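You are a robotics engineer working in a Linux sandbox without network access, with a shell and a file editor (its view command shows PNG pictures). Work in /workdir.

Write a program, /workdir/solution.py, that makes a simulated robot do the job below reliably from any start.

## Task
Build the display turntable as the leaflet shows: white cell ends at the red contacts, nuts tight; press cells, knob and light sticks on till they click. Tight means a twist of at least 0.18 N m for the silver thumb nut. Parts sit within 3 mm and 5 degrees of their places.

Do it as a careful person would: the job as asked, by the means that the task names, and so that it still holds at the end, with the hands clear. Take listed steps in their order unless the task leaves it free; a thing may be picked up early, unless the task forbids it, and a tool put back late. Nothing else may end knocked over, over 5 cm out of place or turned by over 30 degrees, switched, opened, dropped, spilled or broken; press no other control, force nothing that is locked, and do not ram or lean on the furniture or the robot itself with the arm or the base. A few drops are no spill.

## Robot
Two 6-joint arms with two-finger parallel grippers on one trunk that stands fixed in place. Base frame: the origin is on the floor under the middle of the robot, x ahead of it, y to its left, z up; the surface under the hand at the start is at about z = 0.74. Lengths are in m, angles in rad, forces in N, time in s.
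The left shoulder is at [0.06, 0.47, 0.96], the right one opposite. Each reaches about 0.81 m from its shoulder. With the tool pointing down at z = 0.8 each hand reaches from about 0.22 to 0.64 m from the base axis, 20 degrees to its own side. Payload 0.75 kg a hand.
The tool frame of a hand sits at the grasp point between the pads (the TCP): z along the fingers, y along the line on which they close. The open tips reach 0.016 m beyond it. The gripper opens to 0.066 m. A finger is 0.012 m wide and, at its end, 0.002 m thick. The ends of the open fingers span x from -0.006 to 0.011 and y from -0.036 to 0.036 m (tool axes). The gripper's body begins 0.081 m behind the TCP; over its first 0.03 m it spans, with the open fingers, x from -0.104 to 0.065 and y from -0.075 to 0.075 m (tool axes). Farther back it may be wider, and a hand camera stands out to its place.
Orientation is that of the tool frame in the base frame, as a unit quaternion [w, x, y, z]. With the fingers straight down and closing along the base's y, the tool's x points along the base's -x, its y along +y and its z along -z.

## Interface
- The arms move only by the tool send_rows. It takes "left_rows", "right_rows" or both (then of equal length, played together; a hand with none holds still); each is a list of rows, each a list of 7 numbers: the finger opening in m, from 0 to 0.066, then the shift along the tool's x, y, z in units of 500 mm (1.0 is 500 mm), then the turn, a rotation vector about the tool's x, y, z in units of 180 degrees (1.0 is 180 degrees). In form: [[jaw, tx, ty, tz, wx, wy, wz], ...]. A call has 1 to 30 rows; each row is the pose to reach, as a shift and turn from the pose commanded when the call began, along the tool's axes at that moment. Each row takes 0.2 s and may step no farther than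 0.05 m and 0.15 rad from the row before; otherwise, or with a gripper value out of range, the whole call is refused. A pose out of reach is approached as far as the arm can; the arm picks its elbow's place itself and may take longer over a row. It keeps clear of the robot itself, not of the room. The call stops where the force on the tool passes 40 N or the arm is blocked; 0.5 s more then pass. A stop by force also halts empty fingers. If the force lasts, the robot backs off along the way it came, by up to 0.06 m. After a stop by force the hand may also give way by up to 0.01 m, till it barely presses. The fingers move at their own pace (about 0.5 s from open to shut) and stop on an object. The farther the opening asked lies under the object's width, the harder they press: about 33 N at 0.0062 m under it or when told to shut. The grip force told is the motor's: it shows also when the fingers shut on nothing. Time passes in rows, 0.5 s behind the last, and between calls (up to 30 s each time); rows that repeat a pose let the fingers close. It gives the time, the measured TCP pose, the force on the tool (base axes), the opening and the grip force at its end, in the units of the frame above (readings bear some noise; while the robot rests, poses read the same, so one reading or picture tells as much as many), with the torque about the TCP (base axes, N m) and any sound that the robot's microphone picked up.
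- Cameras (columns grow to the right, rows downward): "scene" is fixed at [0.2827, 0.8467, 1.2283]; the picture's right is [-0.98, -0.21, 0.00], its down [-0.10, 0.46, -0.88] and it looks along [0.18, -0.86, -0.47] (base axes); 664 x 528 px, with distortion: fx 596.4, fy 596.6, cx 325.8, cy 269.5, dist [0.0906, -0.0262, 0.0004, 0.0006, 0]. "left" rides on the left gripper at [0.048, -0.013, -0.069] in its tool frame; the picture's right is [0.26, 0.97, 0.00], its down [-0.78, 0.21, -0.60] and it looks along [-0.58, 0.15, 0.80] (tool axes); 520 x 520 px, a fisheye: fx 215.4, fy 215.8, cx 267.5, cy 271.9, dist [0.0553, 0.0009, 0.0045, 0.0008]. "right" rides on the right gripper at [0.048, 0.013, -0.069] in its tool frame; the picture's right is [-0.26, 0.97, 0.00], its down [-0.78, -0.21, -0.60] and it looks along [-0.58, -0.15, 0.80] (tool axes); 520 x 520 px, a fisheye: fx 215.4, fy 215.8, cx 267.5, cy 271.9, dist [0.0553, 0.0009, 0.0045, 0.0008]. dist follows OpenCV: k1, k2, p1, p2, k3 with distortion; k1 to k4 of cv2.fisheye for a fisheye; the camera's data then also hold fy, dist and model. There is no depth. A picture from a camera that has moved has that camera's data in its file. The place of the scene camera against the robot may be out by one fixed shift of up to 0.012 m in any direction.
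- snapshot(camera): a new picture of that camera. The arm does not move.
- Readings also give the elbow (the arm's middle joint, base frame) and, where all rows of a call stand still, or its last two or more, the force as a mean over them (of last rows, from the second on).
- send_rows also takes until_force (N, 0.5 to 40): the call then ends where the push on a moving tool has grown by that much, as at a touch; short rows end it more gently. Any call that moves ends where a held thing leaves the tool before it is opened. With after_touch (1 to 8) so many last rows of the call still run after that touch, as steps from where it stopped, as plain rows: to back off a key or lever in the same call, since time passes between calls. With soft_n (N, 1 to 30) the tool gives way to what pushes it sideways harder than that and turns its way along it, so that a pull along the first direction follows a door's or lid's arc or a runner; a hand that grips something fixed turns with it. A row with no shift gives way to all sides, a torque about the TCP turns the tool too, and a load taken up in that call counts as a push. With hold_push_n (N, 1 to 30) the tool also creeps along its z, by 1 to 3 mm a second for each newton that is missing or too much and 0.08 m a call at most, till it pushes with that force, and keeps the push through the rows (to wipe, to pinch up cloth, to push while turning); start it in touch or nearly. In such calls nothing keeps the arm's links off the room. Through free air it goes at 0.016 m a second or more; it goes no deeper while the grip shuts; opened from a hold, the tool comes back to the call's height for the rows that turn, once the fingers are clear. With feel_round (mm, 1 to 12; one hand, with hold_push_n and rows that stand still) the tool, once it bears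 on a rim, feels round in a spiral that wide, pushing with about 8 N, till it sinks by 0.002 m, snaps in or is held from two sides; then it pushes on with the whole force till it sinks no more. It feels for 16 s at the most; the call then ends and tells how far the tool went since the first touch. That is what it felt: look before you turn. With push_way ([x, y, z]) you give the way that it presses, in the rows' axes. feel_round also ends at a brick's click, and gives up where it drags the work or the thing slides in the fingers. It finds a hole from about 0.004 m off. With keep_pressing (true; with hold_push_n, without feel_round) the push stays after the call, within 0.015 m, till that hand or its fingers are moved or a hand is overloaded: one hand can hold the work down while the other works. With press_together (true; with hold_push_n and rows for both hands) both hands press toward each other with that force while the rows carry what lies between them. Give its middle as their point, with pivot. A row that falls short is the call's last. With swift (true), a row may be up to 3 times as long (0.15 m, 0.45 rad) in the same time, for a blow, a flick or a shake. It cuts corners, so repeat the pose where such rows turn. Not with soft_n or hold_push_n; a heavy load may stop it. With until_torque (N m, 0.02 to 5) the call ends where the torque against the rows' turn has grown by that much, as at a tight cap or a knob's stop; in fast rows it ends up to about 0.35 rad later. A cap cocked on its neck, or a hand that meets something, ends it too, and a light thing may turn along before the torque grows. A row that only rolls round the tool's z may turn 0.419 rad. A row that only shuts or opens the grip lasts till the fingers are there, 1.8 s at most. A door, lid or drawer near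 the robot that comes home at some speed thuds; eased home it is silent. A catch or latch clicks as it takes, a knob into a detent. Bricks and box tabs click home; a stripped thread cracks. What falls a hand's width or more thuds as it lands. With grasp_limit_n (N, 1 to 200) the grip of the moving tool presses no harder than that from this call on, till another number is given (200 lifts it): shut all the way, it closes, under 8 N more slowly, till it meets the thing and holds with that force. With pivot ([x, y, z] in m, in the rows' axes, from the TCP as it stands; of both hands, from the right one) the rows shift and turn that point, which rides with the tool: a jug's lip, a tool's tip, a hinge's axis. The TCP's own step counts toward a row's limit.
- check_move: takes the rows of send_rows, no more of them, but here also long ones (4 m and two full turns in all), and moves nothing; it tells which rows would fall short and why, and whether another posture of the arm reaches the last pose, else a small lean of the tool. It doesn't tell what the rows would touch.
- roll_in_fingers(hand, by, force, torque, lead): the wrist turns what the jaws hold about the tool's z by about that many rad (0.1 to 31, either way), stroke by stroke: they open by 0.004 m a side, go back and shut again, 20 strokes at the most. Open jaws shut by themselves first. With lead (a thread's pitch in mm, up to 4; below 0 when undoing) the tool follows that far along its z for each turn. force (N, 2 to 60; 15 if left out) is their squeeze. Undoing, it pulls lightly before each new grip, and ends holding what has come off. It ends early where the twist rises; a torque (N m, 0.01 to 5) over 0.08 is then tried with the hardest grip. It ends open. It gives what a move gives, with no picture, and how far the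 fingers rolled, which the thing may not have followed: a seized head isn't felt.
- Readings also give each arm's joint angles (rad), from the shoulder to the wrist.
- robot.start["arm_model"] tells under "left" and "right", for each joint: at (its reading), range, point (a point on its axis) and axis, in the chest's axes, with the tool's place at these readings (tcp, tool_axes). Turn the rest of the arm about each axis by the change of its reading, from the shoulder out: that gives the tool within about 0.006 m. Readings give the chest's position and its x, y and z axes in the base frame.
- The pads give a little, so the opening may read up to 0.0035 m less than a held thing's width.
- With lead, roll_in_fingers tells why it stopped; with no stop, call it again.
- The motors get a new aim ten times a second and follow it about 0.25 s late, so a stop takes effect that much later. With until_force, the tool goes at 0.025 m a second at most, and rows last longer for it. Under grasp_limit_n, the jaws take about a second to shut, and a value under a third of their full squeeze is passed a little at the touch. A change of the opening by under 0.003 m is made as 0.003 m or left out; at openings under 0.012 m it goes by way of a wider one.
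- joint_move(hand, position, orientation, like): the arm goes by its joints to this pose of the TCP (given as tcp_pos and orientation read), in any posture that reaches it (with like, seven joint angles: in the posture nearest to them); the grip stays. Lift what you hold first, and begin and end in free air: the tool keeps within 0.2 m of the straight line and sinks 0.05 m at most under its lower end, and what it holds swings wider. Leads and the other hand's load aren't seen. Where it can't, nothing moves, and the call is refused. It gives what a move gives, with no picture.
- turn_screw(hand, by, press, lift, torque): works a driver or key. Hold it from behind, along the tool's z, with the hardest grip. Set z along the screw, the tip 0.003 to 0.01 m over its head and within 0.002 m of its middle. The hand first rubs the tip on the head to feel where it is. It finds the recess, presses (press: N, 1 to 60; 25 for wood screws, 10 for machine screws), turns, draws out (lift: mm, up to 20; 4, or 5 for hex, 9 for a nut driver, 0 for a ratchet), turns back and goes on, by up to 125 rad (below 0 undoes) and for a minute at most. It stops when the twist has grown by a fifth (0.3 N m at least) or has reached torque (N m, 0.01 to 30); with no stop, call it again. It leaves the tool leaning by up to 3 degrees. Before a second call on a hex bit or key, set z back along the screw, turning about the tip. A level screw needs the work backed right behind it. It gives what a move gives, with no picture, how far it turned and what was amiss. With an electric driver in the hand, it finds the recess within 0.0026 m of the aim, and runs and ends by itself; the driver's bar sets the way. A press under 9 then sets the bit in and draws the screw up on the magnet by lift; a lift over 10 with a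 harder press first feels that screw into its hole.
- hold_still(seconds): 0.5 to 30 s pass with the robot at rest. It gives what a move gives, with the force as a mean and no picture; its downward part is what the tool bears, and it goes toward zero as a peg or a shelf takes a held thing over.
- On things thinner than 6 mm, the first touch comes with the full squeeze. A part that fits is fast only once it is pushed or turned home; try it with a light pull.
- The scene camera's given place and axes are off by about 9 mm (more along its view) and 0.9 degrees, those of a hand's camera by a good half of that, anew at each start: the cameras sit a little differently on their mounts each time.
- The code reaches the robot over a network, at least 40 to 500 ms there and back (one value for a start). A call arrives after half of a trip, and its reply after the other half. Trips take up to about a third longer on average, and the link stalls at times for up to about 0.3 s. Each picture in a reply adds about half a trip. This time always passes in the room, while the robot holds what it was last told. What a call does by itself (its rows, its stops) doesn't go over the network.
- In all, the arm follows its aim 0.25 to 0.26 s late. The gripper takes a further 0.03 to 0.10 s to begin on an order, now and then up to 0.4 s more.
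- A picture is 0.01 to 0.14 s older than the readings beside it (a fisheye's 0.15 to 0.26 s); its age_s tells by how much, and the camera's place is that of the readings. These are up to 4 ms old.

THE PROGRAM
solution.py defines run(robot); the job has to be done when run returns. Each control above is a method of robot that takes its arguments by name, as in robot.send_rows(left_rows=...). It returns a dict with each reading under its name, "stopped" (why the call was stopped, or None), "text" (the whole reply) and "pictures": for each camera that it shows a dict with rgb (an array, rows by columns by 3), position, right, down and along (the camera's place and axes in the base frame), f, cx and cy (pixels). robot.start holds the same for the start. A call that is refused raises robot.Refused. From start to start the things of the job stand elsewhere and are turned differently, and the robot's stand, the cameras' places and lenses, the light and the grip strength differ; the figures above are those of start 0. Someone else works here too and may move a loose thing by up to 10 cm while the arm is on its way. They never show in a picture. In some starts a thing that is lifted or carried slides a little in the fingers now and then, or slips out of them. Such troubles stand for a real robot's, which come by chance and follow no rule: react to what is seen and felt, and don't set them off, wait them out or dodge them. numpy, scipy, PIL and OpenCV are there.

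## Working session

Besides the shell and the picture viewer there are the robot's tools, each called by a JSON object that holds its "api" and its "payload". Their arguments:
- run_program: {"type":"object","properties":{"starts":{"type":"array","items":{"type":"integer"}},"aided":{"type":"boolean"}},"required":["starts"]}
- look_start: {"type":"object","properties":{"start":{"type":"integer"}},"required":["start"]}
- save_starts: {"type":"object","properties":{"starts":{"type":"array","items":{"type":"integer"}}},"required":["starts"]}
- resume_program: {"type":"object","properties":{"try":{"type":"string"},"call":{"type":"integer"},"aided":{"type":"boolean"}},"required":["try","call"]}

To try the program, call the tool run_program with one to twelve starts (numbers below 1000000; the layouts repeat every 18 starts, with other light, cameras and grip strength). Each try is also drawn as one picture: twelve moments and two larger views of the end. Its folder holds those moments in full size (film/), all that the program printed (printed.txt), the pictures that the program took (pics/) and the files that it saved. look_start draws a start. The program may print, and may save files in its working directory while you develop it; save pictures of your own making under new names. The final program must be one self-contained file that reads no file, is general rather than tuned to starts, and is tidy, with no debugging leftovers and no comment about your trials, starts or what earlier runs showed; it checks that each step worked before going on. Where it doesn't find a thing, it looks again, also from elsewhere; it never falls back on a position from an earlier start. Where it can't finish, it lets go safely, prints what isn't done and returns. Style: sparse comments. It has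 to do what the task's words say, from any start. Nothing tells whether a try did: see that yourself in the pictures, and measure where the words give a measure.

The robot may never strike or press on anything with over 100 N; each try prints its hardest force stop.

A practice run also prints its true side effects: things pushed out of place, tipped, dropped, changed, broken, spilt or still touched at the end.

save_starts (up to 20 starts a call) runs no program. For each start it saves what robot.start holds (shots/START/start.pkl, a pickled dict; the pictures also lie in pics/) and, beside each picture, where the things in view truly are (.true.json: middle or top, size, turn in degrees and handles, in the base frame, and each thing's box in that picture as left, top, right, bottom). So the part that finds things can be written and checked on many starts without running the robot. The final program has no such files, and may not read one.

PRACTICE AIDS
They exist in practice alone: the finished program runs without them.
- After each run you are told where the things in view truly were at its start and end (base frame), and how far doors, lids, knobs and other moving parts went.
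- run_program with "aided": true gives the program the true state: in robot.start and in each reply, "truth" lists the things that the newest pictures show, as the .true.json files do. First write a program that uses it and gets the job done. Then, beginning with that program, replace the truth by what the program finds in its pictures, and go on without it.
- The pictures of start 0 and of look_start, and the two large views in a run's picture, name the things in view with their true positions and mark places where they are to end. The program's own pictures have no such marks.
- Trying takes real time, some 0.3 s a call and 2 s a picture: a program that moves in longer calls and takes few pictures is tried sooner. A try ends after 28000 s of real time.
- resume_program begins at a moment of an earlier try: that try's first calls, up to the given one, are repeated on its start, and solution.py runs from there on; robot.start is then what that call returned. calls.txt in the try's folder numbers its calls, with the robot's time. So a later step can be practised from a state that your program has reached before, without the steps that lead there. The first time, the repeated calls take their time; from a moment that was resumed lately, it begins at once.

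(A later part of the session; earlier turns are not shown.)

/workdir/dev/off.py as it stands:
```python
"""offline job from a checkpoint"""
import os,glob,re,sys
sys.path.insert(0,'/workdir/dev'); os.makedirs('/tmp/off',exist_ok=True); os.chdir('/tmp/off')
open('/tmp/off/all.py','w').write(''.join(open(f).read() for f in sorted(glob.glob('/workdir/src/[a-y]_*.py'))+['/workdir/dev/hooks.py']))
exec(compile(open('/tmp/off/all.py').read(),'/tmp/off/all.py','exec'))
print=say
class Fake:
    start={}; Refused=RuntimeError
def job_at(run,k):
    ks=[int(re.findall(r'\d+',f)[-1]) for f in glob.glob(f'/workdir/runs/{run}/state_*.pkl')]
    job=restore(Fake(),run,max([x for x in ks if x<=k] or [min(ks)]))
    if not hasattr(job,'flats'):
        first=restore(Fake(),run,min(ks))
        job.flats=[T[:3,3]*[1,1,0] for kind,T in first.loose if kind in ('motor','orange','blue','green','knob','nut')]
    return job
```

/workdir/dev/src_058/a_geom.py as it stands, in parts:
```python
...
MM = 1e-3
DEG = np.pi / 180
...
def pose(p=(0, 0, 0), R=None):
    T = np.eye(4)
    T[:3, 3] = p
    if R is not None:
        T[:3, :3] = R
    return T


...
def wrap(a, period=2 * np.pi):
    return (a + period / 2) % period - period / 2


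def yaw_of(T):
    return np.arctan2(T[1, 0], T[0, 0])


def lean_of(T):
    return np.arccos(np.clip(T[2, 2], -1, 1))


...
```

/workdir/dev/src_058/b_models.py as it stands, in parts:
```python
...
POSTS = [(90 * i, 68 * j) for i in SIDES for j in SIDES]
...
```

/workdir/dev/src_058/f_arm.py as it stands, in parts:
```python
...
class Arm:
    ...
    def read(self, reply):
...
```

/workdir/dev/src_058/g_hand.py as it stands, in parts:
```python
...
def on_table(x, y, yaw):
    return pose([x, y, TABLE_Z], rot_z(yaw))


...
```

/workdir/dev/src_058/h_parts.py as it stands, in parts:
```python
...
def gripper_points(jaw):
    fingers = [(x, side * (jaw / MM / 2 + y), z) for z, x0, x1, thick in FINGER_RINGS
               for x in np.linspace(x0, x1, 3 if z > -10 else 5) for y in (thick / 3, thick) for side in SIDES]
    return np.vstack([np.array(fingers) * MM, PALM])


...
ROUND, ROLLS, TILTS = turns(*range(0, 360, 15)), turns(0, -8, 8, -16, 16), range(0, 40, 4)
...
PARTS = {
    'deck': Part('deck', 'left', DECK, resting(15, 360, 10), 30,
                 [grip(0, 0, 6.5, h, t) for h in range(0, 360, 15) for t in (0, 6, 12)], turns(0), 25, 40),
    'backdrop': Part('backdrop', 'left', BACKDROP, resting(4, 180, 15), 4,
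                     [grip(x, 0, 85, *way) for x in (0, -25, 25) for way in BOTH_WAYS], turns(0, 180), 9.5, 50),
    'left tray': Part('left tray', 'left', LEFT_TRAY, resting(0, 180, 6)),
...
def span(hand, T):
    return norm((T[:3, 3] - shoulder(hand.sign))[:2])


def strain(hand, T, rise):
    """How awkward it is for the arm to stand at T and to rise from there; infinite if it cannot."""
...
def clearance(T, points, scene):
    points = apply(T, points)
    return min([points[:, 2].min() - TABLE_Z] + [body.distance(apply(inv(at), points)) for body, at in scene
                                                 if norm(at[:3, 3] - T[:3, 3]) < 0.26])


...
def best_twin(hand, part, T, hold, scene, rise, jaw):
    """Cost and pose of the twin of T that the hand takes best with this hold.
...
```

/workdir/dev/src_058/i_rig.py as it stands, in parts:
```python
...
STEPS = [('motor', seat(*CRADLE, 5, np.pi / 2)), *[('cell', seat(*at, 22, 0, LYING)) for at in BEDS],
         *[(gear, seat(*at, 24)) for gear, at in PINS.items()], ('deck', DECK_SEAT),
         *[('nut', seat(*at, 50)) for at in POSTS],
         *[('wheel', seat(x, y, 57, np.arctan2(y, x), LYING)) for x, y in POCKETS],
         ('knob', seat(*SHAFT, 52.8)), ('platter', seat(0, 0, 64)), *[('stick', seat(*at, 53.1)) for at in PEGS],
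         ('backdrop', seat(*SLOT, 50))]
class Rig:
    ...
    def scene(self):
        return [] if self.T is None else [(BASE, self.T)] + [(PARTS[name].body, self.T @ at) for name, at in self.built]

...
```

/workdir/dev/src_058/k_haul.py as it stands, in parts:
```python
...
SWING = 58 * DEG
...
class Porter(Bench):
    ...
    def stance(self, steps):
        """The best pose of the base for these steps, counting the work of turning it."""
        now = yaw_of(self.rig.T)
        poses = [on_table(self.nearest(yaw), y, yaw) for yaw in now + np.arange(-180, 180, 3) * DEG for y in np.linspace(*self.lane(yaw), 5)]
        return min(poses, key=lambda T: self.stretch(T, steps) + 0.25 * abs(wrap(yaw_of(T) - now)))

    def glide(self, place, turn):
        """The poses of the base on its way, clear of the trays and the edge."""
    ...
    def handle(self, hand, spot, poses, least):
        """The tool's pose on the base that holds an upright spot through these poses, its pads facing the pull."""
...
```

```bash
cd /workdir; cat src/f_arm.py; sed -n '/^TOOL_DOWN/,$p' src/e_kin.py
```

```text
# ---------------------------------------------------------------- arm control

OPEN = 0.066
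STIFFNESS = np.array([80.0, 260, 200, 125, 125, 10])
HAIR = np.array([2.5, 3, 3, 0.5, 0.5, 3]) * 1e-3
DRAG = np.array([7, 0, 0, 0, 9, 8]) * 1e-3
WINDUP = np.array([4, 5, 5, 6, 7, 12]) * 1e-3


class Arm:
    """A joint only follows once its aim leads it by its play, so every move is planned in joint space."""

    def __init__(self, robot, side):
        self.robot, self.side, self.sign = robot, side, 1 if side == 'left' else -1
        self.offset, self.jaw, self.clicked = np.zeros(6), OPEN, False
        self.read(robot.start)
        self.aim, self.home = self.q, self.aimed(np.array([0.3, 0.4 * self.sign, 0.95]))

    def read(self, reply):
        def get(name):
            return np.array(reply[f'{self.side}_{name}'])

        q = get('joint angles')[[0, 1, 3, 4, 5, 6]]
        T, J = forward(self.sign, q)
        R = Rotation.from_quat(np.roll(get('orientation'), -1)).as_matrix()
        weight = np.repeat([15, 0.7], 3)
        J, miss = J * weight[:, None], np.r_[get('tcp_pos') - T[:3, 3], rotvec(R @ T[:3, :3].T)] * weight
        self.q = q + np.linalg.solve(J.T @ J + np.eye(6), J.T @ miss)
        self.width, self.force, self.torque = float(get('grip_width')), get('wrist_force'), get('wrist_torque')
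        heard = str(reply.get('heard'))
        self.clicked = 'pop' not in heard and (self.clicked or 'snap' in heard)

    @property
    def tool(self):
        return forward(self.sign, self.q + self.offset)[0]

    def joints(self, T):
        q = inverse(self.sign, T)
        if q is None or q[2] < JOINT_LOW[2]:
            raise Trouble(f'the {self.side} hand cannot reach {T[:3, 3].round(3)}')
        return q - self.offset

    def aimed(self, p, tilt=0.0, spin=0.0):
        """Tool pose at p, the fingers leaning away from the shoulder by tilt."""
        d = p - shoulder(self.sign)
        return pose(p, rot_z(np.arctan2(d[1], d[0])) @ rot_y(-tilt) @ TOOL_DOWN @ rot_z(spin))

    def jump(self, q):
        """A move to an absolute pose, after which the commanded pose is known."""
        T = forward(self.sign, q)[0]
        orientation = np.roll(Rotation.from_matrix(T[:3, :3]).as_quat(), 1)
        self.read(self.robot.joint_move(hand=self.side, position=T[:3, 3].tolist(), orientation=orientation.tolist(),
                                        like=np.insert(q, 2, 0).tolist()))
        self.aim = q

    def rows(self, aims):
        back = inv(forward(self.sign, self.aim)[0])
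        steps = [back @ forward(self.sign, q)[0] for q in aims]
        return [[float(self.jaw), *(S[:3, 3] / 0.5).tolist(), *(rotvec(S[:3, :3]) / np.pi).tolist()] for S in steps]

    def send(self, aims):
        play({self: aims})

    def set_jaw(self, jaw):
        set_jaws({self: jaw})

    def ramp(self, a, b, step, swing=0.12):
        d = forward(self.sign, (a + b) / 2)[1] @ (b - a)
        n = int(max(norm(d[:3]) / step, norm(d[3:]) / swing, np.abs(b - a).max() / 0.12)) + 1
        return list(np.linspace(a, b, n + 1)[1:])

    def friction(self, q):
        """Sag and play of each joint."""
        reach = norm((forward(self.sign, q)[0][:3, 3] - shoulder(self.sign))[:2])
        return np.array([0, -42 * reach, -10, 0, -1, 0]) * 1e-3, np.array([4.2, 25 * reach, 8, 1.2, 2.5, 5]) * 1e-3

    def load(self):
        """Where each aim stands within its joint's play (-1 to 1, a little more against an obstacle)."""
        sag, play = self.friction(self.q)
        return np.clip(self.aim - self.q - sag, -play - WINDUP, play + WINDUP) / play

    def leads(self, goals):
        """For each of the joint angles in goals, the aims at the start and at the end of the way there."""
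        q, load = self.q, self.load()
        for goal in goals:
            load = np.where(goal > q, np.maximum(load, 0.8), np.where(goal < q, np.minimum(load, -0.8), load))
            yield [at + sag + play * load for at in (q, goal) for sag, play in [self.friction(at)]]
            q = goal

    def plan(self, goals, step=0.04):
        aims = [self.aim]
        for start, end in self.leads(goals):
            if np.abs(start - aims[-1]).max() > 6e-3:
                aims += self.ramp(aims[-1], start, 0.04)
            aims += self.ramp(aims[-1], end, step)
        return aims[1:]

    def follow(self, goals, step=0.04):
        self.send(self.plan(goals, step))

    def path(self, a, b):
        turn, shift = rotvec(b[:3, :3] @ a[:3, :3].T), b[:3, 3] - a[:3, 3]
        shares = np.linspace(0, 1, int(norm(shift) / 0.015) + 2)[1:]
        return [self.joints(pose(a[:3, 3] + t * shift, rot(t * turn) @ a[:3, :3])) for t in shares]

    def line(self, T, step=0.015):
        self.follow(self.path(self.tool, T), step)

    def rise(self, height):
        T = self.tool
        self.line(self.raised(T, T[2, 3] + height))

    def nudge(self, T, step=0.004):
        """A short move that leaves alone the joints which would have to turn back by a hair."""
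        move = self.joints(T) - self.q
        idle = (np.abs(move) < HAIR) & (self.load() * np.sign(move) < 0.6)
        J = forward(self.sign, self.q)[1] * np.array([1, 1, 0.2, 0.02, 0.02, 0.05])[:, None]
        free = J[:, ~idle]
        move[~idle] += np.linalg.solve(free.T @ free + 1e-4 * np.eye(free.shape[1]), free.T @ J[:, idle] @ move[idle])
        self.follow([self.q + np.where(idle, 0, move)], step)

    def miss(self, T):
        return self.tool[:3, 3] - T[:3, 3]

    def settle(self, T, tolerance, tries=4):
        for _ in range(tries):
            miss = self.miss(T)
            if norm(miss[:2]) < tolerance and abs(miss[2]) < 2.5 * tolerance:
                break
            self.nudge(T)

    def bearing(self, force):
        """The aim that presses straight down with this force, or pulls up with a negative one."""
        sag, play = self.friction(self.q)
        J = forward(self.sign, self.q)[1]
        return self.q + sag + play * np.sign(force) * np.array([0, 1, 1, 0, 0, 0]) - force * J[2] / STIFFNESS

    def sideways(self, offset):
        """The move of waist and wrist alone that shifts the tool by this offset (x, y, turn)."""
        move = np.zeros(6)
        move[[0, 4, 5]] = np.linalg.solve(forward(self.sign, self.q)[1][[0, 1, 5]][:, [0, 4, 5]], offset)
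        return move

    def bear(self, force, T=None):
        """Presses with this force, steering back over T where one is given."""
        move = self.sideways([0, 0, 0] if T is None else -self.miss(T) * [1, 1, 0])
        aim = self.bearing(force) + move + np.clip(move, -DRAG / 2, DRAG / 2)
        self.send(self.ramp(self.aim, aim, 0.008) + [aim])

    def rub(self, offsets, force):
        """Slides the tool through these offsets while it presses with this force."""
        aims, last = [self.aim], 0
        for move in map(self.sideways, offsets):
            aims += self.ramp(aims[-1], self.bearing(force) + move + np.clip(3 * (move - last), -DRAG, DRAG), 0.0035, 0.015)
            last = move
        self.send(aims[1:])

    def slack(self):
        return self.q + self.friction(self.q)[0]

    def relax(self):
        self.send(self.ramp(self.aim, self.slack(), 0.04))

    def roll(self, angle, aim):
        """Turns the last joint to this angle while the others keep this aim."""
        angles = np.linspace(self.aim[5], angle, int(abs(angle - self.aim[5]) / 0.4) + 2)
        self.send([np.r_[aim[:5], a] for a in angles])

    def raised(self, T, height):
        """T lifted to this height, and drawn toward the shoulder as far as it takes to reach it."""
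        T = pose([*T[:2, 3], max(T[2, 3], height)], T[:3, :3])
        inward = unit((shoulder(self.sign) - T[:3, 3]) * [1, 1, 0])
        while norm(wrist(T) - shoulder(self.sign)) > 0.598:
            T[:3, 3] += 0.002 * inward
        return T

    def route(self, T, height):
        """Joint angles on the way up to this height, across and down to T."""
        start = self.tool
        here, there = self.raised(start, height), self.raised(T, height)
        a, b = self.joints(here), self.joints(there)
        count = int(max(norm(there[:3, 3] - here[:3, 3]) / 0.1, np.abs(b - a).max() / 0.5)) + 2
        across = [pose(here[:3, 3] + t * (there - here)[:3, 3], forward(self.sign, a + t * (b - a) + self.offset)[0][:3, :3])
                  for t in np.linspace(0, 1, count)[1:-1]]
        return ([a] * int(here[2, 3] > start[2, 3] + 0.004) + [self.joints(self.raised(at, 0)) for at in across] + [b]
                + [self.joints(T)] * int(there[2, 3] > T[2, 3] + 0.002))


def play(plans):
    """Sends each arm through its aims, all at once."""
    count = max(len(aims) for aims in plans.values())
    for first in range(0, count, 30):
        chunk = {arm: [aims[min(i, len(aims) - 1)] for i in range(first, min(first + 30, count))] for arm, aims in plans.items()}
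        reply = next(iter(plans)).robot.send_rows(**{f'{arm.side}_rows': arm.rows(aims) for arm, aims in chunk.items()})
        for arm, aims in chunk.items():
            arm.read(reply)
            arm.aim = arm.slack() if reply['stopped'] else aims[-1]
        if reply['stopped'] or 'out of reach' in reply['text']:
            raise Stopped(reply['stopped'] or 'a pose was out of reach')


def set_jaws(openings):
    for arm, jaw in openings.items():
        arm.jaw = min(jaw, OPEN)
    play({arm: [arm.aim] * 2 for arm in openings})
TOOL_DOWN = np.diag([-1.0, 1.0, -1.0])


def shoulder(sign):
    return np.array([0.06, 0.47 * sign, 0.96])


def forward(sign, q):
    """Tool pose and Jacobian (shift, then turn) for six joint angles."""
    R, p, axes, points = np.eye(3), shoulder(sign), [], []
    spin, bend = -sign * UP, np.array([0.0, 1.0, 0.0])
    links = ((spin, 0 * UP), (bend, UPPER_ARM), (bend, FOREARM * UP), (spin, 0 * UP), (bend, HAND * UP), (spin, 0 * UP))
    for angle, (axis, link) in zip(q, links):
        axes.append(R @ axis)
        points.append(p)
        R = R @ rot(axis * angle)
        p = p + R @ link
    return pose(p, R), np.vstack([np.cross(axes, p - np.array(points)).T, np.array(axes).T])


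def wrist(T):
    return T[:3, 3] - HAND * T[:3, 2]


def inverse(sign, T):
    """Joint angles for a tool pose, or None where it is out of reach."""
    w = wrist(T) - shoulder(sign)
    upper = norm(UPPER_ARM)
    cosine = (w @ w - upper ** 2 - FOREARM ** 2) / (2 * upper * FOREARM)
    if abs(cosine) > 1:
        return None
    bend, crank, heading = np.arccos(cosine), np.arctan2(UPPER_ARM[0], UPPER_ARM[2]), np.arctan2(w[1], w[0])
    lift = np.arctan2(norm(w[:2]), w[2]) - np.arctan2(FOREARM * np.sin(bend), upper + FOREARM * cosine)
    M = (rot_z(heading) @ rot_y(lift + bend)).T @ T[:3, :3]
    return np.array([-sign * heading, lift - crank, bend + crank, -sign * np.arctan2(M[1, 2], M[0, 2]),
                     np.arccos(np.clip(M[2, 2], -1, 1)), -sign * np.arctan2(M[2, 1], -M[2, 0])])
```

```bash
cd /workdir; sed -n '/^903@/,/done 18/p' runs/058_start92/notes.txt | cut -c1-150 | head -40; cat > /tmp/a6.py <<'E'
exec(open('/workdir/dev/off.py').read())
job=job_at('058_start86',258)
job.rig.T=on_table(0.388,0.130,-4*DEG)
print(job.gap,job.front)
left,right=job.hands.values()
goal=job.stance(STEPS[3:]); place,rest=goal[:2,3],wrap(yaw_of(goal)-yaw_of(job.rig.T))
angles=[(wrap(yaw_of(job.rig.T)+np.arctan2(y,x)-np.pi/2),x,y) for x,y in POSTS]
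strokes=[(np.clip(a+rest,-SWING,SWING)-a,x,y,a) for a,x,y in angles if abs(a)<SWING+0.02]
print(place,rest/DEG,[(round(t/DEG),x,y,round(a/DEG)) for t,x,y,a in strokes])
for turn,x,y,a in strokes:
  for frac in (1,0.75,0.5,0.25):
    poses=job.glide(place,turn*frac); out=[]
    for hand,spot in ((left,(x,y,26,14)),(right,(-x,-y,26,14))):
        try: h=job.handle(hand,spot,poses,24); out.append(round(np.arccos(-h[2,2])/DEG))
        except Trouble: out.append(None)
        out.append([round(span(hand,T@pose([spot[0]*MM,spot[1]*MM,0])),3) for T in (poses[0],poses[len(poses)//2],poses[-1])])
        out.append([round((T@pose([spot[0]*MM,spot[1]*MM,0]))[0,3],3) for T in (poses[0],poses[-1])])
    print(round(turn*frac/DEG),x,y,out)
E
python3 /tmp/a6.py
```

```text
903@1390     rub [-2.5 -0.0 5.3]
906@1392   in hand 0.708 65 [-3.1 -0.2 -0.1] [0.3 -4.9 -0.1]
906@1392   base 0.66 232 [0.3 0.4 0.3]
908@1395   peck [-1.0 0.7 13.9] [0.9 0.5 8.5] 9.2
909@1396     rub [0.7 0.4 8.6]
910@1398     rub [2.9 0.6 8.4]
911@1399     rub [2.8 0.5 8.5]
912@1400     rub [-0.3 -0.9 7.6]
913@1400     rub [-2.0 -0.8 7.4]
914@1401     rub [-3.4 -0.5 7.1]
917@1404   in hand 0.726 59 [-3.7 -0.0 0.0] [0.1 -6.1 0.1]
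917@1404   base 0.669 241 [-0.1 -0.3 -0.0]
917@1404 TROUBLE the left hand cannot reach [ 0.35 -0.04  0.85] 
927@1430   in hand 0.789 68 [0.2 -0.1 -0.4] [0.1 -0.2 0.0]
927@1430   base 0.604 228 [2.2 -1.0 1.0]
927@1430 TROUBLE the left hand cannot reach [ 0.35 -0.04  0.85] 
937@1457   in hand 0.811 59 [0.2 -0.1 3.2] [0.1 -0.2 0.0]
937@1457   base 0.6 226 [2.0 -1.4 1.0]
937@1457 TROUBLE the left hand cannot reach [ 0.35 -0.04  0.85] 
947@1484   in hand 0.861 52 [-0.0 0.1 1.7] [-0.0 0.2 -0.0]
947@1484   base 0.598 238 [2.0 -1.6 0.8]
947@1484 TROUBLE the left hand cannot reach [ 0.35 -0.04  0.85] 
952@1494   in hand 0.861 51 [-0.0 0.1 0.2] [-0.0 0.1 -0.0]
964@1513 pick light stick 0.876 107 [-1.4 -0.2 0.0] lean 9.01 skew 0 left
968@1519   gripped [-0.9 0.0 -1.7] 14.4
972@1527   in hand 0.851 67 [-0.5 -0.3 0.6] [0.7 -0.6 -0.6]
972@1527   base 0.643 221 [1.0 -0.0 0.6]
975@1531   peck [-0.7 -0.1 10.8] [2.3 -0.1 8.7] 7.4
976@1532     rub [3.1 -0.5 8.5]
977@1533     rub [2.4 -0.5 8.5]
978@1534     rub [2.4 -0.5 8.5]
979@1534     rub [-0.9 -0.9 7.8]
980@1535     rub [-1.9 -0.8 7.8]
981@1536     rub [-2.4 -0.7 7.7]
984@1538   in hand 0.689 63 [-3.1 0.2 -0.1] [-0.6 -5.4 0.2]
984@1538   base 0.663 232 [0.1 -0.0 0.3]
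986@1542   peck [-2.3 -0.3 13.4] [-1.4 -0.9 6.3] 6.2
987@1543     rub [-1.7 -0.9 5.5]
988@1544     rub [-0.7 -0.7 5.2]
989@1544     rub [0.1 -0.8 4.8]
(np.float64(-0.027725683444600774), np.float64(0.27630116554391004)) 0.29
[0.36 0.12] -87.0 [(-87, -90, 68, 49), (-1, 90, 68, -57)]
-87 -90 68 [24, [np.float64(0.36), np.float64(0.406), np.float64(0.45)], [np.float64(0.303), np.float64(0.429)], None, [np.float64(0.669), np.float64(0.595), np.float64(0.555)], [np.float64(0.473), np.float64(0.29)]]
-65 -90 68 [24, [np.float64(0.36), np.float64(0.39), np.float64(0.429)], [np.float64(0.303), np.float64(0.417)], 28, [np.float64(0.669), np.float64(0.616), np.float64(0.568)], [np.float64(0.473), np.float64(0.354)]]
-44 -90 68 [24, [np.float64(0.36), np.float64(0.377), np.float64(0.404)], [np.float64(0.303), np.float64(0.39)], 28, [np.float64(0.669), np.float64(0.633), np.float64(0.597)], [np.float64(0.473), np.float64(0.412)]]
-22 -90 68 [24, [np.float64(0.36), np.float64(0.367), np.float64(0.379)], [np.float64(0.303), np.float64(0.349)], 28, [np.float64(0.669), np.float64(0.649), np.float64(0.631)], [np.float64(0.473), np.float64(0.452)]]
-1 90 68 [24, [np.float64(0.506), np.float64(0.507), np.float64(0.509)], [np.float64(0.483), np.float64(0.481)], 24, [np.float64(0.587), np.float64(0.583), np.float64(0.582)], [np.float64(0.293), np.float64(0.29)]]
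-1 90 68 [24, [np.float64(0.506), np.float64(0.506), np.float64(0.508)], [np.float64(0.483), np.float64(0.481)], 24, [np.float64(0.587), np.float64(0.583), np.float64(0.581)], [np.float64(0.293), np.float64(0.29)]]
-1 90 68 [24, [np.float64(0.506), np.float64(0.506), np.float64(0.508)], [np.float64(0.483), np.float64(0.48)], 24, [np.float64(0.587), np.float64(0.583), np.float64(0.581)], [np.float64(0.293), np.float64(0.29)]]
0 90 68 [24, [np.float64(0.506), np.float64(0.505), np.float64(0.507)], [np.float64(0.483), np.float64(0.48)], 24, [np.float64(0.587), np.float64(0.583), np.float64(0.581)], [np.float64(0.293), np.float64(0.29)]]
```

```bash
cd /workdir; python3 - <<'E'
import glob,re,collections
import numpy as np
names='motor cell cell orange blue green deck nut nut nut nut wheel wheel wheel wheel knob platter stick stick backdrop'.split()
for f in sorted(glob.glob('runs/05[48]*/notes.txt')):
    pk=collections.Counter(); i=0; tt={}; last=0
    for l in open(f):
        m=re.match(r'== \d+ t=(\d+) done (\d+)',l)
        if m: i=int(m[2])+1
        if '  peck' in l: pk[i]+=1
    print(f.split('/')[1][-2:],' '.join(f'{pk[k]:2d}' for k in range(20)))
E
echo ---91; sed -n '/done 8/,/done 10/p' runs/058_start91/notes.txt | grep -vE "rub|  base|sink" | cut -c1-150 | head -60
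```

```text
40  1  1  1  1  1  1  1  1  1  1  1  1  1  1  1  1  1  1  1  1
54  1  1  1  1  1  1  1  2  1  1  1  1  1  1  1  1  1  3  2  2
55  1  1  1  1  1  1  1  1  1  2  2  1  1  2  1  1  1  2  1  1
56  1  1  1  1  1  1  1  1  1  1  1  1  1  1  1  1  1  1  1  1
57  1  1  1  1  1  1  1  1  1  1  1  1  1  1  1  1  1  4  2  1
58  1  1  1  1  2  1  1  1  1  1  2  1  1  1  1  1  1  4  2  2
59  1  1  1  1  1  1  1  1  1  1  1  1  1  1  1  1  1  2  2  1
60  1  1  1  1  1  1  1  1  2  1  1  1  1  1  1  1  1  7  1  1
61  1  1  1  1  1  1  1  1  1  1  2  1  1  1  1  1  1  1  1  2
62  1  1  1  1  1  1  0  0  0  0  0  0  0  0  0  0  0  0  0  0
63  1  1  1  1  1  1  1  1  1  1  1  1  1  1  1  4  1  1  1  1
64  1  1  1  1  1  1  1  1  2  1  1  1  1  1  1  1  1  1  1  1
83  1  1  1  1  1  1  1  1  4  1  1  1  1  1  1  1  1  1  1  1
84  1  1  1  1  1  1  1  1  1  1  1  1  1  1  1  1  1  3  1  1
85  1  1  1  1  1  1  1  2  1  1  1  1  1  1  1  1  1  8  1  1
86  1  1  1  0  0  0  0  0  0  0  0  0  0  0  0  0  0  0  0  0
87  1  1  1  1  1  1  1  1  1  2  1  1  1  3  1  1  1  1  1  1
88  1  1  1  1  1  1  1  1  1  1  3  1  1  1  1  1  1  1  1  1
89  1  1  1  1  1  1  1  1  1  1  1  2  1  1  1  1  1  1  2  1
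90  2  1  1  1  1  1  1  1  1  1  1  1  1  1  1  1  1  1  2  1
91  1  1  1  1  1  1  1  1  2  1  1  1  1  1  1  1  1  1  1  1
92  1  1  1  1  1  1  1  1  1  2  1  1  1  1  1  1  1  1  4  1
93  1  1  1  1  1  1  1  1  1  1  1  1  1  1  1  1  1  1  1  1
94  1  1  1  1  2  1  1  1  1  2  1  1  1  1  1  1  1  1  1  1
---91
== 667 t=1005 done 8
670@1009 pick thumb nut 0.978 45 [-2.7 -1.3 0.1] lean 0.00499 skew 0 left
673@1014   gripped [0.3 -0.7 -2.9] 23
677@1022   in hand 0.559 33 [-1.0 -0.1 -1.0] [-0.2 -2.7 0.0]
680@1025   peck [-2.6 -0.3 10.8] [-1.6 -1.0 7.9] 10.8
685@1032   pull 5.06 [-6.0 14.7 -10.0]
== 686 t=1034 entered
751@1140   tight -0.153 0.1 [9.0 6.0 8.0 17.0 32.0 43.0]
757@1146   check 0.783 44 [-0.3 1.1 1.3] [-0.4 -0.7 -0.0]
== 757 t=1146 done 9
757@1146 no hold thumb nut [427.7 464.0 744.0]
761@1156 pick thumb nut 0.889 45 [-4.1 -0.8 0.3] lean 4 skew 0 left
764@1160   gripped [-0.3 0.6 -0.3] 24.8
768@1169   in hand 0.781 30 [0.7 -0.0 0.8] [0.0 2.8 0.0]
776@1178 no hold thumb nut [357.3 -15.5 791.5]
779@1183 pick thumb nut 0.864 44 [0.9 -3.1 0.6] lean 4.12 skew 0 left
784@1189   gripped [0.2 -0.5 0.3] 24.8
788@1194   in hand 0.827 33 [-0.4 0.3 0.3] [0.1 1.7 -0.0]
795@1204 no hold thumb nut [357.3 -15.5 791.5]
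798@1208 pick thumb nut 0.884 45 [-0.8 -1.4 0.3] lean 4.12 skew 0 left
804@1215   gripped [1.4 -0.7 2.4] 24.8
808@1221   in hand 0.77 36 [-0.7 0.2 -0.0] [0.1 2.5 -0.0]
815@1230 no hold thumb nut [357.3 -15.5 791.5]
818@1234 pick thumb nut 0.867 45 [-1.7 -1.6 0.2] lean 4.12 skew 0 left
824@1242   gripped [0.8 -1.2 -1.5] 24.8
828@1248   in hand 0.754 37 [-0.5 0.2 0.4] [0.1 2.1 -0.0]
835@1256 no hold thumb nut [357.3 -15.5 791.5]
838@1261 pick thumb nut 0.93 44 [0.5 -0.8 0.2] lean 4.12 skew 0 left
841@1265   gripped [0.0 0.9 -0.0] 24.8
845@1271   in hand 0.735 34 [0.8 0.2 0.5] [0.2 2.3 -0.0]
851@1278 no hold thumb nut [357.3 -15.5 791.5]
854@1283 pick thumb nut 0.881 42 [2.0 -1.1 0.3] lean 4.12 skew 0 left
857@1287   gripped [0.4 0.3 -0.2] 24.8
861@1293   in hand 0.785 33 [-0.1 0.2 0.4] [-0.1 1.5 0.0]
868@1301 no hold thumb nut [357.3 -15.5 791.5]
871@1306 pick thumb nut 0.864 44 [0.3 -1.4 0.3] lean 4.12 skew 0 left
877@1313   gripped [-0.5 -1.8 1.6] 24.8
881@1319   in hand 0.804 37 [-1.2 0.3 -0.3] [-0.0 1.5 -0.0]
887@1326 no hold thumb nut [357.3 -15.5 791.5]
890@1330 pick thumb nut 0.841 44 [-0.0 -1.5 0.4] lean 4.12 skew 0 left
896@1338   gripped [0.8 0.8 1.0] 24.8
900@1343   in hand 0.709 33 [0.0 0.2 0.4] [0.1 1.7 -0.0]
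907@1352 TROUBLE the thumb nut cannot be picked up 
919@1369 pick thumb nut 0.889 45 [-0.4 0.6 -0.4] lean 0.295 skew 0 right
923@1374   gripped [-0.4 0.1 -0.9] 23
927@1380   in hand 0.592 36 [-0.7 -0.0 -0.0] [-0.1 1.2 0.0]
931@1385   peck [-0.9 -0.4 13.1] [-0.0 0.2 8.7] 9.4
939@1395   pull 0.513 [-4.4 -5.3 -10.5]
== 939 t=1395 entered
998@1497   tight 0.0498 0.08 [6.0 13.0 14.0 21.0 28.0 39.0]
1004@1503   check 0.778 44 [-0.7 -0.4 0.1] [0.1 -0.6 0.0]
== 1004 t=1503 done 10
```

```bash
cd /workdir; cat > /tmp/a7.py <<'E'
exec(open('/workdir/dev/off.py').read())
job=job_at('058_start91',757)
print(job.rig.T[:3,3],yaw_of(job.rig.T)/DEG,lean_of(job.rig.T)/DEG)
part=PARTS['nut']; target=job.rig.T@STEPS[10][1]; g=pose(np.array([357.3,-15.5,791.5])*MM,job.rig.T[:3,:3]); job.loose=[('nut',g)]+[x for x in job.loose if x[0]!='nut']
for hand in job.hands.values():
    hold=part.grips[0]
    print(hand.side,span(hand,target),span(hand,g),best_twin(hand,part,g,hold,job.scene(),0.025,part.ajar+0.005)[0],best_twin(hand,part,target,hold,job.scene(g),part.entry+0.012,part.ajar)[0])
    print([round(clearance(g@t@hold,gripper_points(part.ajar+0.005),job.scene())/MM,1) for t in ROUND])
    print([round(strain(hand,g@t@hold,0.025),1) for t in ROUND])
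    print([round(clearance(target@t@hold,gripper_points(part.ajar),job.scene(g))/MM,1) for t in ROUND])
    print([round(strain(hand,target@t@hold,0.021),1) for t in ROUND])
E
python3 /tmp/a7.py | sed 's/np.float64//g; s/[()]//g'; echo ---83; sed -n '/done 7/,/done 8/p' runs/058_start83/notes.txt | grep -vE "rub|  base|sink" | cut -c1-150 | head -40; echo --- 85;  sed -n '/done 6/,/done 7/p' runs/058_start85/notes.txt | grep -vE "  base|sink" | cut -c1-150 | head -30
```

```text
[0.39 0.05 0.74] -88.29262675874138 0.295402793073056
left 0.6425530373149247 0.5692956525391706 0.2750214493518903 inf
[3.4, 3.6, 4.5, 3.4, 2.6, 5.0, 5.0, 5.0, 5.0, 5.0, 5.0, 5.0, 3.0, 2.8, 4.5, 3.6, 3.4, 5.0, 5.0, 5.0, 5.0, 5.0, 5.0, 5.0]
[0.1, 0.1, 0.1, 0.1, 0.1, 0.2, 0.2, 0.3, 0.4, 0.5, 0.6, 0.8, 1.0, inf, inf, 1.1, 1.0, 0.8, 0.6, 0.5, 0.4, 0.3, 0.2, 0.2]
[5.0, 5.0, 5.0, 5.0, 5.0, 5.0, 5.0, 5.0, 5.0, 5.0, 5.0, 5.0, 5.0, 5.0, 5.0, 5.0, 5.0, 5.0, 5.0, 5.0, 5.0, 5.0, 5.0, 5.0]
[inf, inf, inf, inf, inf, inf, inf, inf, inf, inf, inf, inf, inf, inf, inf, inf, inf, inf, inf, inf, inf, inf, inf, inf]
right 0.5898917169095018 0.5430999355551426 0.11967389931296739 inf
[3.4, 3.6, 4.5, 3.4, 2.6, 5.0, 5.0, 5.0, 5.0, 5.0, 5.0, 5.0, 3.0, 2.8, 4.5, 3.6, 3.4, 5.0, 5.0, 5.0, 5.0, 5.0, 5.0, 5.0]
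[0.8, 0.7, 0.5, 0.4, 0.3, 0.2, 0.1, 0.1, 0.0, 0.0, 0.0, 0.0, 0.0, 0.1, 0.2, 0.2, 0.3, 0.5, 0.6, 0.8, 0.9, inf, inf, 1.0]
[5.0, 5.0, 5.0, 5.0, 5.0, 5.0, 5.0, 5.0, 5.0, 5.0, 5.0, 5.0, 5.0, 5.0, 5.0, 5.0, 5.0, 5.0, 5.0, 5.0, 5.0, 5.0, 5.0, 5.0]
[inf, inf, inf, inf, inf, inf, inf, inf, inf, inf, inf, inf, inf, inf, inf, inf, inf, inf, inf, inf, inf, inf, inf, inf]
---83
== 508 t=805 done 7
508@805 no hold thumb nut [340.7 184.3 744.0]
512@814 pick thumb nut 0 45 [0.0 -0.0 0.0] lean 0.0101 skew 0 left
515@818   suspect nut [424.7 217.7 753.8] 8 1
521@826 found nut 1.05@425,217,743
521@826 ADOPT nut [425.1 217.1 751.0] tilt 0.0959 true off [4.1 -0.9 -1.0] tilt 0
524@838 pick thumb nut 0.74 45 [-0.0 0.9 -0.0] lean 0.0959 skew 0 left
528@844   gripped [-0.0 1.2 -1.4] 24.6
532@851   in hand 0.687 36 [0.4 0.1 -0.3] [0.1 -2.0 0.0]
544@872 pick thumb nut 0.911 45 [0.7 -5.3 0.3] lean 0.11 skew 0 right
549@878   gripped [0.6 -0.4 -0.3] 25
553@884   in hand 0.682 38 [-0.5 -0.0 -0.2] [-0.1 1.0 0.0]
557@888   peck [-2.2 0.7 12.4] [-1.3 -0.6 8.3] 6.5
563@896   pull 4.71 [-0.3 0.8 -3.9]
568@903   in hand 0.646 35 [-1.8 -0.3 -1.4] [-0.1 0.9 0.1]
570@908   peck [-2.3 0.1 13.3] [-1.2 0.5 6.4] 4.5
573@913   pull 5.62 [-0.3 0.3 -3.7]
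578@920   in hand 0.638 33 [-0.4 0.0 -1.0] [-0.0 -4.3 -0.0]
580@925   peck [-2.8 -1.1 14.9] [-3.0 -1.3 6.4] 5.7
585@932   pull 4.14 [0.5 -0.5 -3.6]
586@933   pull 10.6 [1.0 -0.2 -3.3]
591@941   in hand 0.362 33 [0.3 -0.2 -1.3] [-0.1 -3.3 0.1]
591@941   in hand 0.57 33 [1.5 0.1 -4.4] [0.4 -10.9 -0.0]
595@948   peck [-1.7 1.2 12.9] [-0.6 0.9 7.0] 7.5
600@955   pull 0.101 [-4.8 -6.1 -8.6]
== 600 t=955 entered
657@1055   tight 0.0154 0.1 [17.0 29.0 24.0 9.0 36.0 45.0]
663@1060   check 0.848 44 [-1.7 0.4 -1.0] [-0.1 0.1 0.0]
== 663 t=1060 done 8
--- 85
== 312 t=577 done 6
312@577 no hold thumb nut [338.2 187.0 744.0]
315@584 pick thumb nut 0.74 45 [-1.6 1.9 -0.5] lean 0.00157 skew 0 left
318@590   gripped [1.7 0.3 1.2] 23.2
322@598   in hand 0.6 34 [0.3 -0.1 -0.2] [-0.2 -1.8 -0.0]
334@620 pick thumb nut 0.867 45 [-0.1 -3.2 0.2] lean 0.125 skew 0 right
337@625   gripped [-0.6 -1.4 -3.7] 24.5
341@631   in hand 0.72 35 [-0.0 0.0 0.1] [-0.3 0.9 0.0]
345@637   peck [-4.0 -0.1 11.2] [0.0 -0.2 7.5] 0.9
346@638     rub [0.6 0.1 7.3]
347@640     rub [2.3 0.4 6.6]
348@641     rub [2.3 0.4 6.4]
349@642     rub [1.1 0.1 6.6]
350@643     rub [0.6 0.2 6.6]
351@644     rub [0.2 0.2 6.7]
352@645     rub [-0.1 0.3 6.7]
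353@646     rub [-0.2 0.4 6.7]
354@648     rub [-3.6 0.3 6.6]
357@651 TROUBLE the thumb nut has slipped 
368@666   suspect nut [443.3 -119.0 797.9] 4 0
374@675 found nut 1.07@438,-124,793
374@675 ADOPT nut [438.4 -124.3 800.9] tilt 0.108 true off [3.4 2.7 -4.1] tilt 0
377@687 pick thumb nut 0.683 45 [-0.4 0.8 0.2] lean 0.108 skew 0 right
380@692   gripped [0.4 0.5 0.2] 23.2
384@698   in hand 0.715 32 [0.0 0.1 -0.4] [0.1 -2.1 -0.0]
388@704   peck [-3.1 1.2 9.5] [-5.4 -2.0 -1.3] 2.1
390@708   pull 0.482 [-5.0 -3.0 -11.0]
== 390 t=708 entered
440@812   tight 0.0538 0.09 [9.0 10.0 17.0 23.0 33.0 45.0]
446@819   check 0.762 44 [-0.6 -1.1 0.1] [-0.0 -0.7 0.0]
```

```bash
cd /workdir; sed -n '/done 8/,/done 9/p' runs/058_start83/notes.txt | grep -vE "rub|  base|sink" | cut -c1-150 | head -30; python3 dev/mv.py 058_start83 712 724 | cut -c1-200; echo; python3 dev/mv.py 058_start85 352 357 | cut -c1-200; echo; python3 dev/mv.py 058_start90 98 103 | cut -c1-200;  python3 dev/mv.py 058_start94 64 69 | cut -c1-200; grep -h -B8 "599@" runs/058_start89/notes.txt | cut -c1-140; cat dev/mv.py
```

```text
== 663 t=1060 done 8
667@1068 pick thumb nut 0.867 45 [-1.8 0.8 -0.5] lean 0.012 skew 0 left
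672@1075   gripped [-0.6 -1.1 -0.9] 25
676@1081   in hand 0.683 36 [-0.4 0.0 -0.1] [-0.0 0.3 -0.0]
680@1086   peck [0.8 -0.3 10.5] [1.8 -0.3 7.6] -1.1
685@1094   pull 2.12 [-5.6 7.4 -9.2]
== 686 t=1095 entered
716@1151   pull 2.79 [-7.0 8.9 -9.2]
723@1164 TROUBLE the nut has left the fingers 
738@1193   gripped [-1.3 0.3 -3.0] 25
793@1271   tight -0.688 0.07 [21.0 22.0 19.0 9.0 33.0 44.0]
799@1276   check 0.758 45 [-0.9 1.5 0.3] [-0.2 -0.8 0.0]
== 799 t=1276 done 9
712 l [434.9  39.9 815.7] aim [ 5.5  0.5 23.9] q5 2.07 w 34.3 [  9.3 -11.1  -1.6] 0.06 3
713 l [435.   39.5 816.1] aim [ 4.6  0.4 23.4] q5 2.07 w 34.3 [ 3.7 -4.4 -1.4] 0.07 2
714 l [433.2  39.9 816.1] aim [ 6.4 -0.1 23.4] q5 2.07 w 24.6 [ 4.7 -6.4 -0.2] 0.03 2
715 l [438.8  37.5 815.6] aim [-1.6 -2.2 17. ] q5 -2.89 w 23.0 [ 6.2 -5.3 -0.6] 0.07 14
716 l [438.8  36.1 818.4] aim [ 8.4 -8.2 33.4] q5 -2.9 w 23.0 [-7.   8.9 -9.2] -0.03 4
717 l [440.2  35.1 818.5] aim [ 5.6 -2.9 23.2] q5 -2.89 w 23.0 [ 1.  -1.4 -5.9] -0.06 2
718 l [440.9  34.5 818.7] aim [ 5.  -2.3 23.1] q5 -2.88 w 34.3 [ 1.8 -1.9 -0.9] -0.04 2
719 l [433.4  21.8 821.8] aim [11.4  8.2 13.9] q5 1.98 w 34.3 [-0.2 -4.2  0.8] -0.1 14
720 l [427.3  23.7 820.9] aim [14.6 17.7 13.5] q5 2.07 w 35.5 [  9.3 -17.9  -0.4] -0.28 7
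721 l [424.6  25.  822. ] aim [16.4 17.4 15.3] q5 2.06 w 35.1 [  2.4 -10.1  -0.5] -0.11 6
722 l [433.4  32.9 825.4] aim [ 8.6  8.5 13.4] q5 2.06 w 34.7 [ 0.5 -1.7  3.4] -0.08 7
723 l [438.1  39.6 825.6] aim [ 3.9  1.7 13.1] q5 2.06 w 0.0 [ 3.9 -1.9  2.1] -0.09 2
724 l [439.6  37.5 830.5] aim [ 2.4 -2.3 11.8] q5 2.06 w 0.0 [-8.5 10.2  0.5] -0.03 1

352 r [ 427.8 -130.2  814. ] aim [-1.2 -2.6  1.4] q5 -0.01 w 23.0 [3.6 3.  7.1] 0.03 1
353 r [ 427.7 -130.2  814. ] aim [-1.  -3.1  1.4] q5 -0.01 w 23.0 [2.6 2.9 6.1] -0.01 1
354 r [ 425.2 -132.5  814. ] aim [ 1.  -1.4  1.5] q5 -0.01 w 22.0 [-1.4 -0.7  3.9] -0.08 1
355 r [ 421.8 -136.1  816.7] aim [10.8  8.5 33.5] q5 -0.01 w 13.8 [  1.1   2.2 -16.4] -0.07 3

98 l [466.5  28.6 782.5] aim [ 3.7 -1.8  7.7] q5 -0.4 w 5.6 [-7.4  6.5  1.9] -0.01 2
99 l [466.4  28.8 782.5] aim [-8.6 -8.5  7.7] q5 -0.39 w 5.6 [10.1 -8.8  4.5] -0.1 2
100 l [463.   29.9 782.4] aim [-30.  -22.1   7.7] q5 -0.36 w 5.6 [16.1 -6.3 -0.2] -0.11 3
101 l [448.8  29.8 782.1] aim [-56.3 -42.6   7.9] q5 -0.31 w 5.6 [18.8 -1.2  1.7] -0.1 5
103 l [421.   11.3 781.4] aim [ 4.5 -5.8 17.5] q5 -0.3 w 5.6 [-3.8 -0.3 -0.4] 0.03 1
64 l [509.1  19.2 781.7] aim [ 4.  -1.5  7.8] q5 -0.18 w 5.6 [ 0.7 -0.7  6.2] 0.01 2
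65 l [508.9  19.3 781.8] aim [ -8.2 -10.4   7.7] q5 -0.16 w 5.6 [ 7.4 -3.   6.3] -0.07 2
66 l [508.5  19.7 781.9] aim [-32.8 -27.8   7.5] q5 -0.13 w 5.6 [15.5 -4.1  2. ] -0.06 3
67 l [492.8  14.8 781.7] aim [-61.5 -50.5   7.4] q5 -0.08 w 5.8 [15.8  3.4  4.9] 0.07 5
69 l [467.5  -6.1 781.5] aim [ 4.9 -5.8 20. ] q5 -0.04 w 5.6 [-0.5 -1.5 -2.3] 0.09 1
== 518 t=955 entered
585@1082   tight -0.035 0.11 [10.0 16.0 25.0 34.0 38.0 51.0]
591@1089   check 0.756 45 [0.5 -0.9 -1.1] [-0.2 0.5 -0.0]
== 591 t=1089 done 9
591@1089 no hold thumb nut [376.8 231.7 744.0]
594@1096 pick thumb nut 0.867 45 [-1.7 -3.2 -0.0] lean 0.012 skew 0 left
597@1101   gripped [0.6 0.6 -0.6] 23.2
   #599 send_rows: stopped in row 5 (left hand): the held thing left the tool; the commanded pose is now the measured one
599@1105 TROUBLE stopped in row 5 (left hand): the held thing left the tool; the commanded pose is now the measured one 
import pickle,sys; sys.path.insert(0,'/workdir/dev')
RUN,a,b=sys.argv[1],int(sys.argv[2]),int(sys.argv[3])
from off import *
np.set_printoptions(precision=2,suppress=True,linewidth=200)
for m in pickle.load(open(f'/workdir/runs/{RUN}/moves.pkl','rb')):
    if a<=m['call']<=b:
        s=-1 if m['side']=='right' else 1
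        T=forward(s,m['q']+m['offset'])[0]; A=forward(s,m['aims'][-1]+m['offset'])[0]
        print(m['call'],m['side'][0],(T[:3,3]/MM).round(1),'aim',((A-T)[:3,3]/MM).round(1),'q5',round(m['q'][5],2),'w',round(m['w']*1000,1),m['force'],m['torque'][2],len(m['aims']))
```

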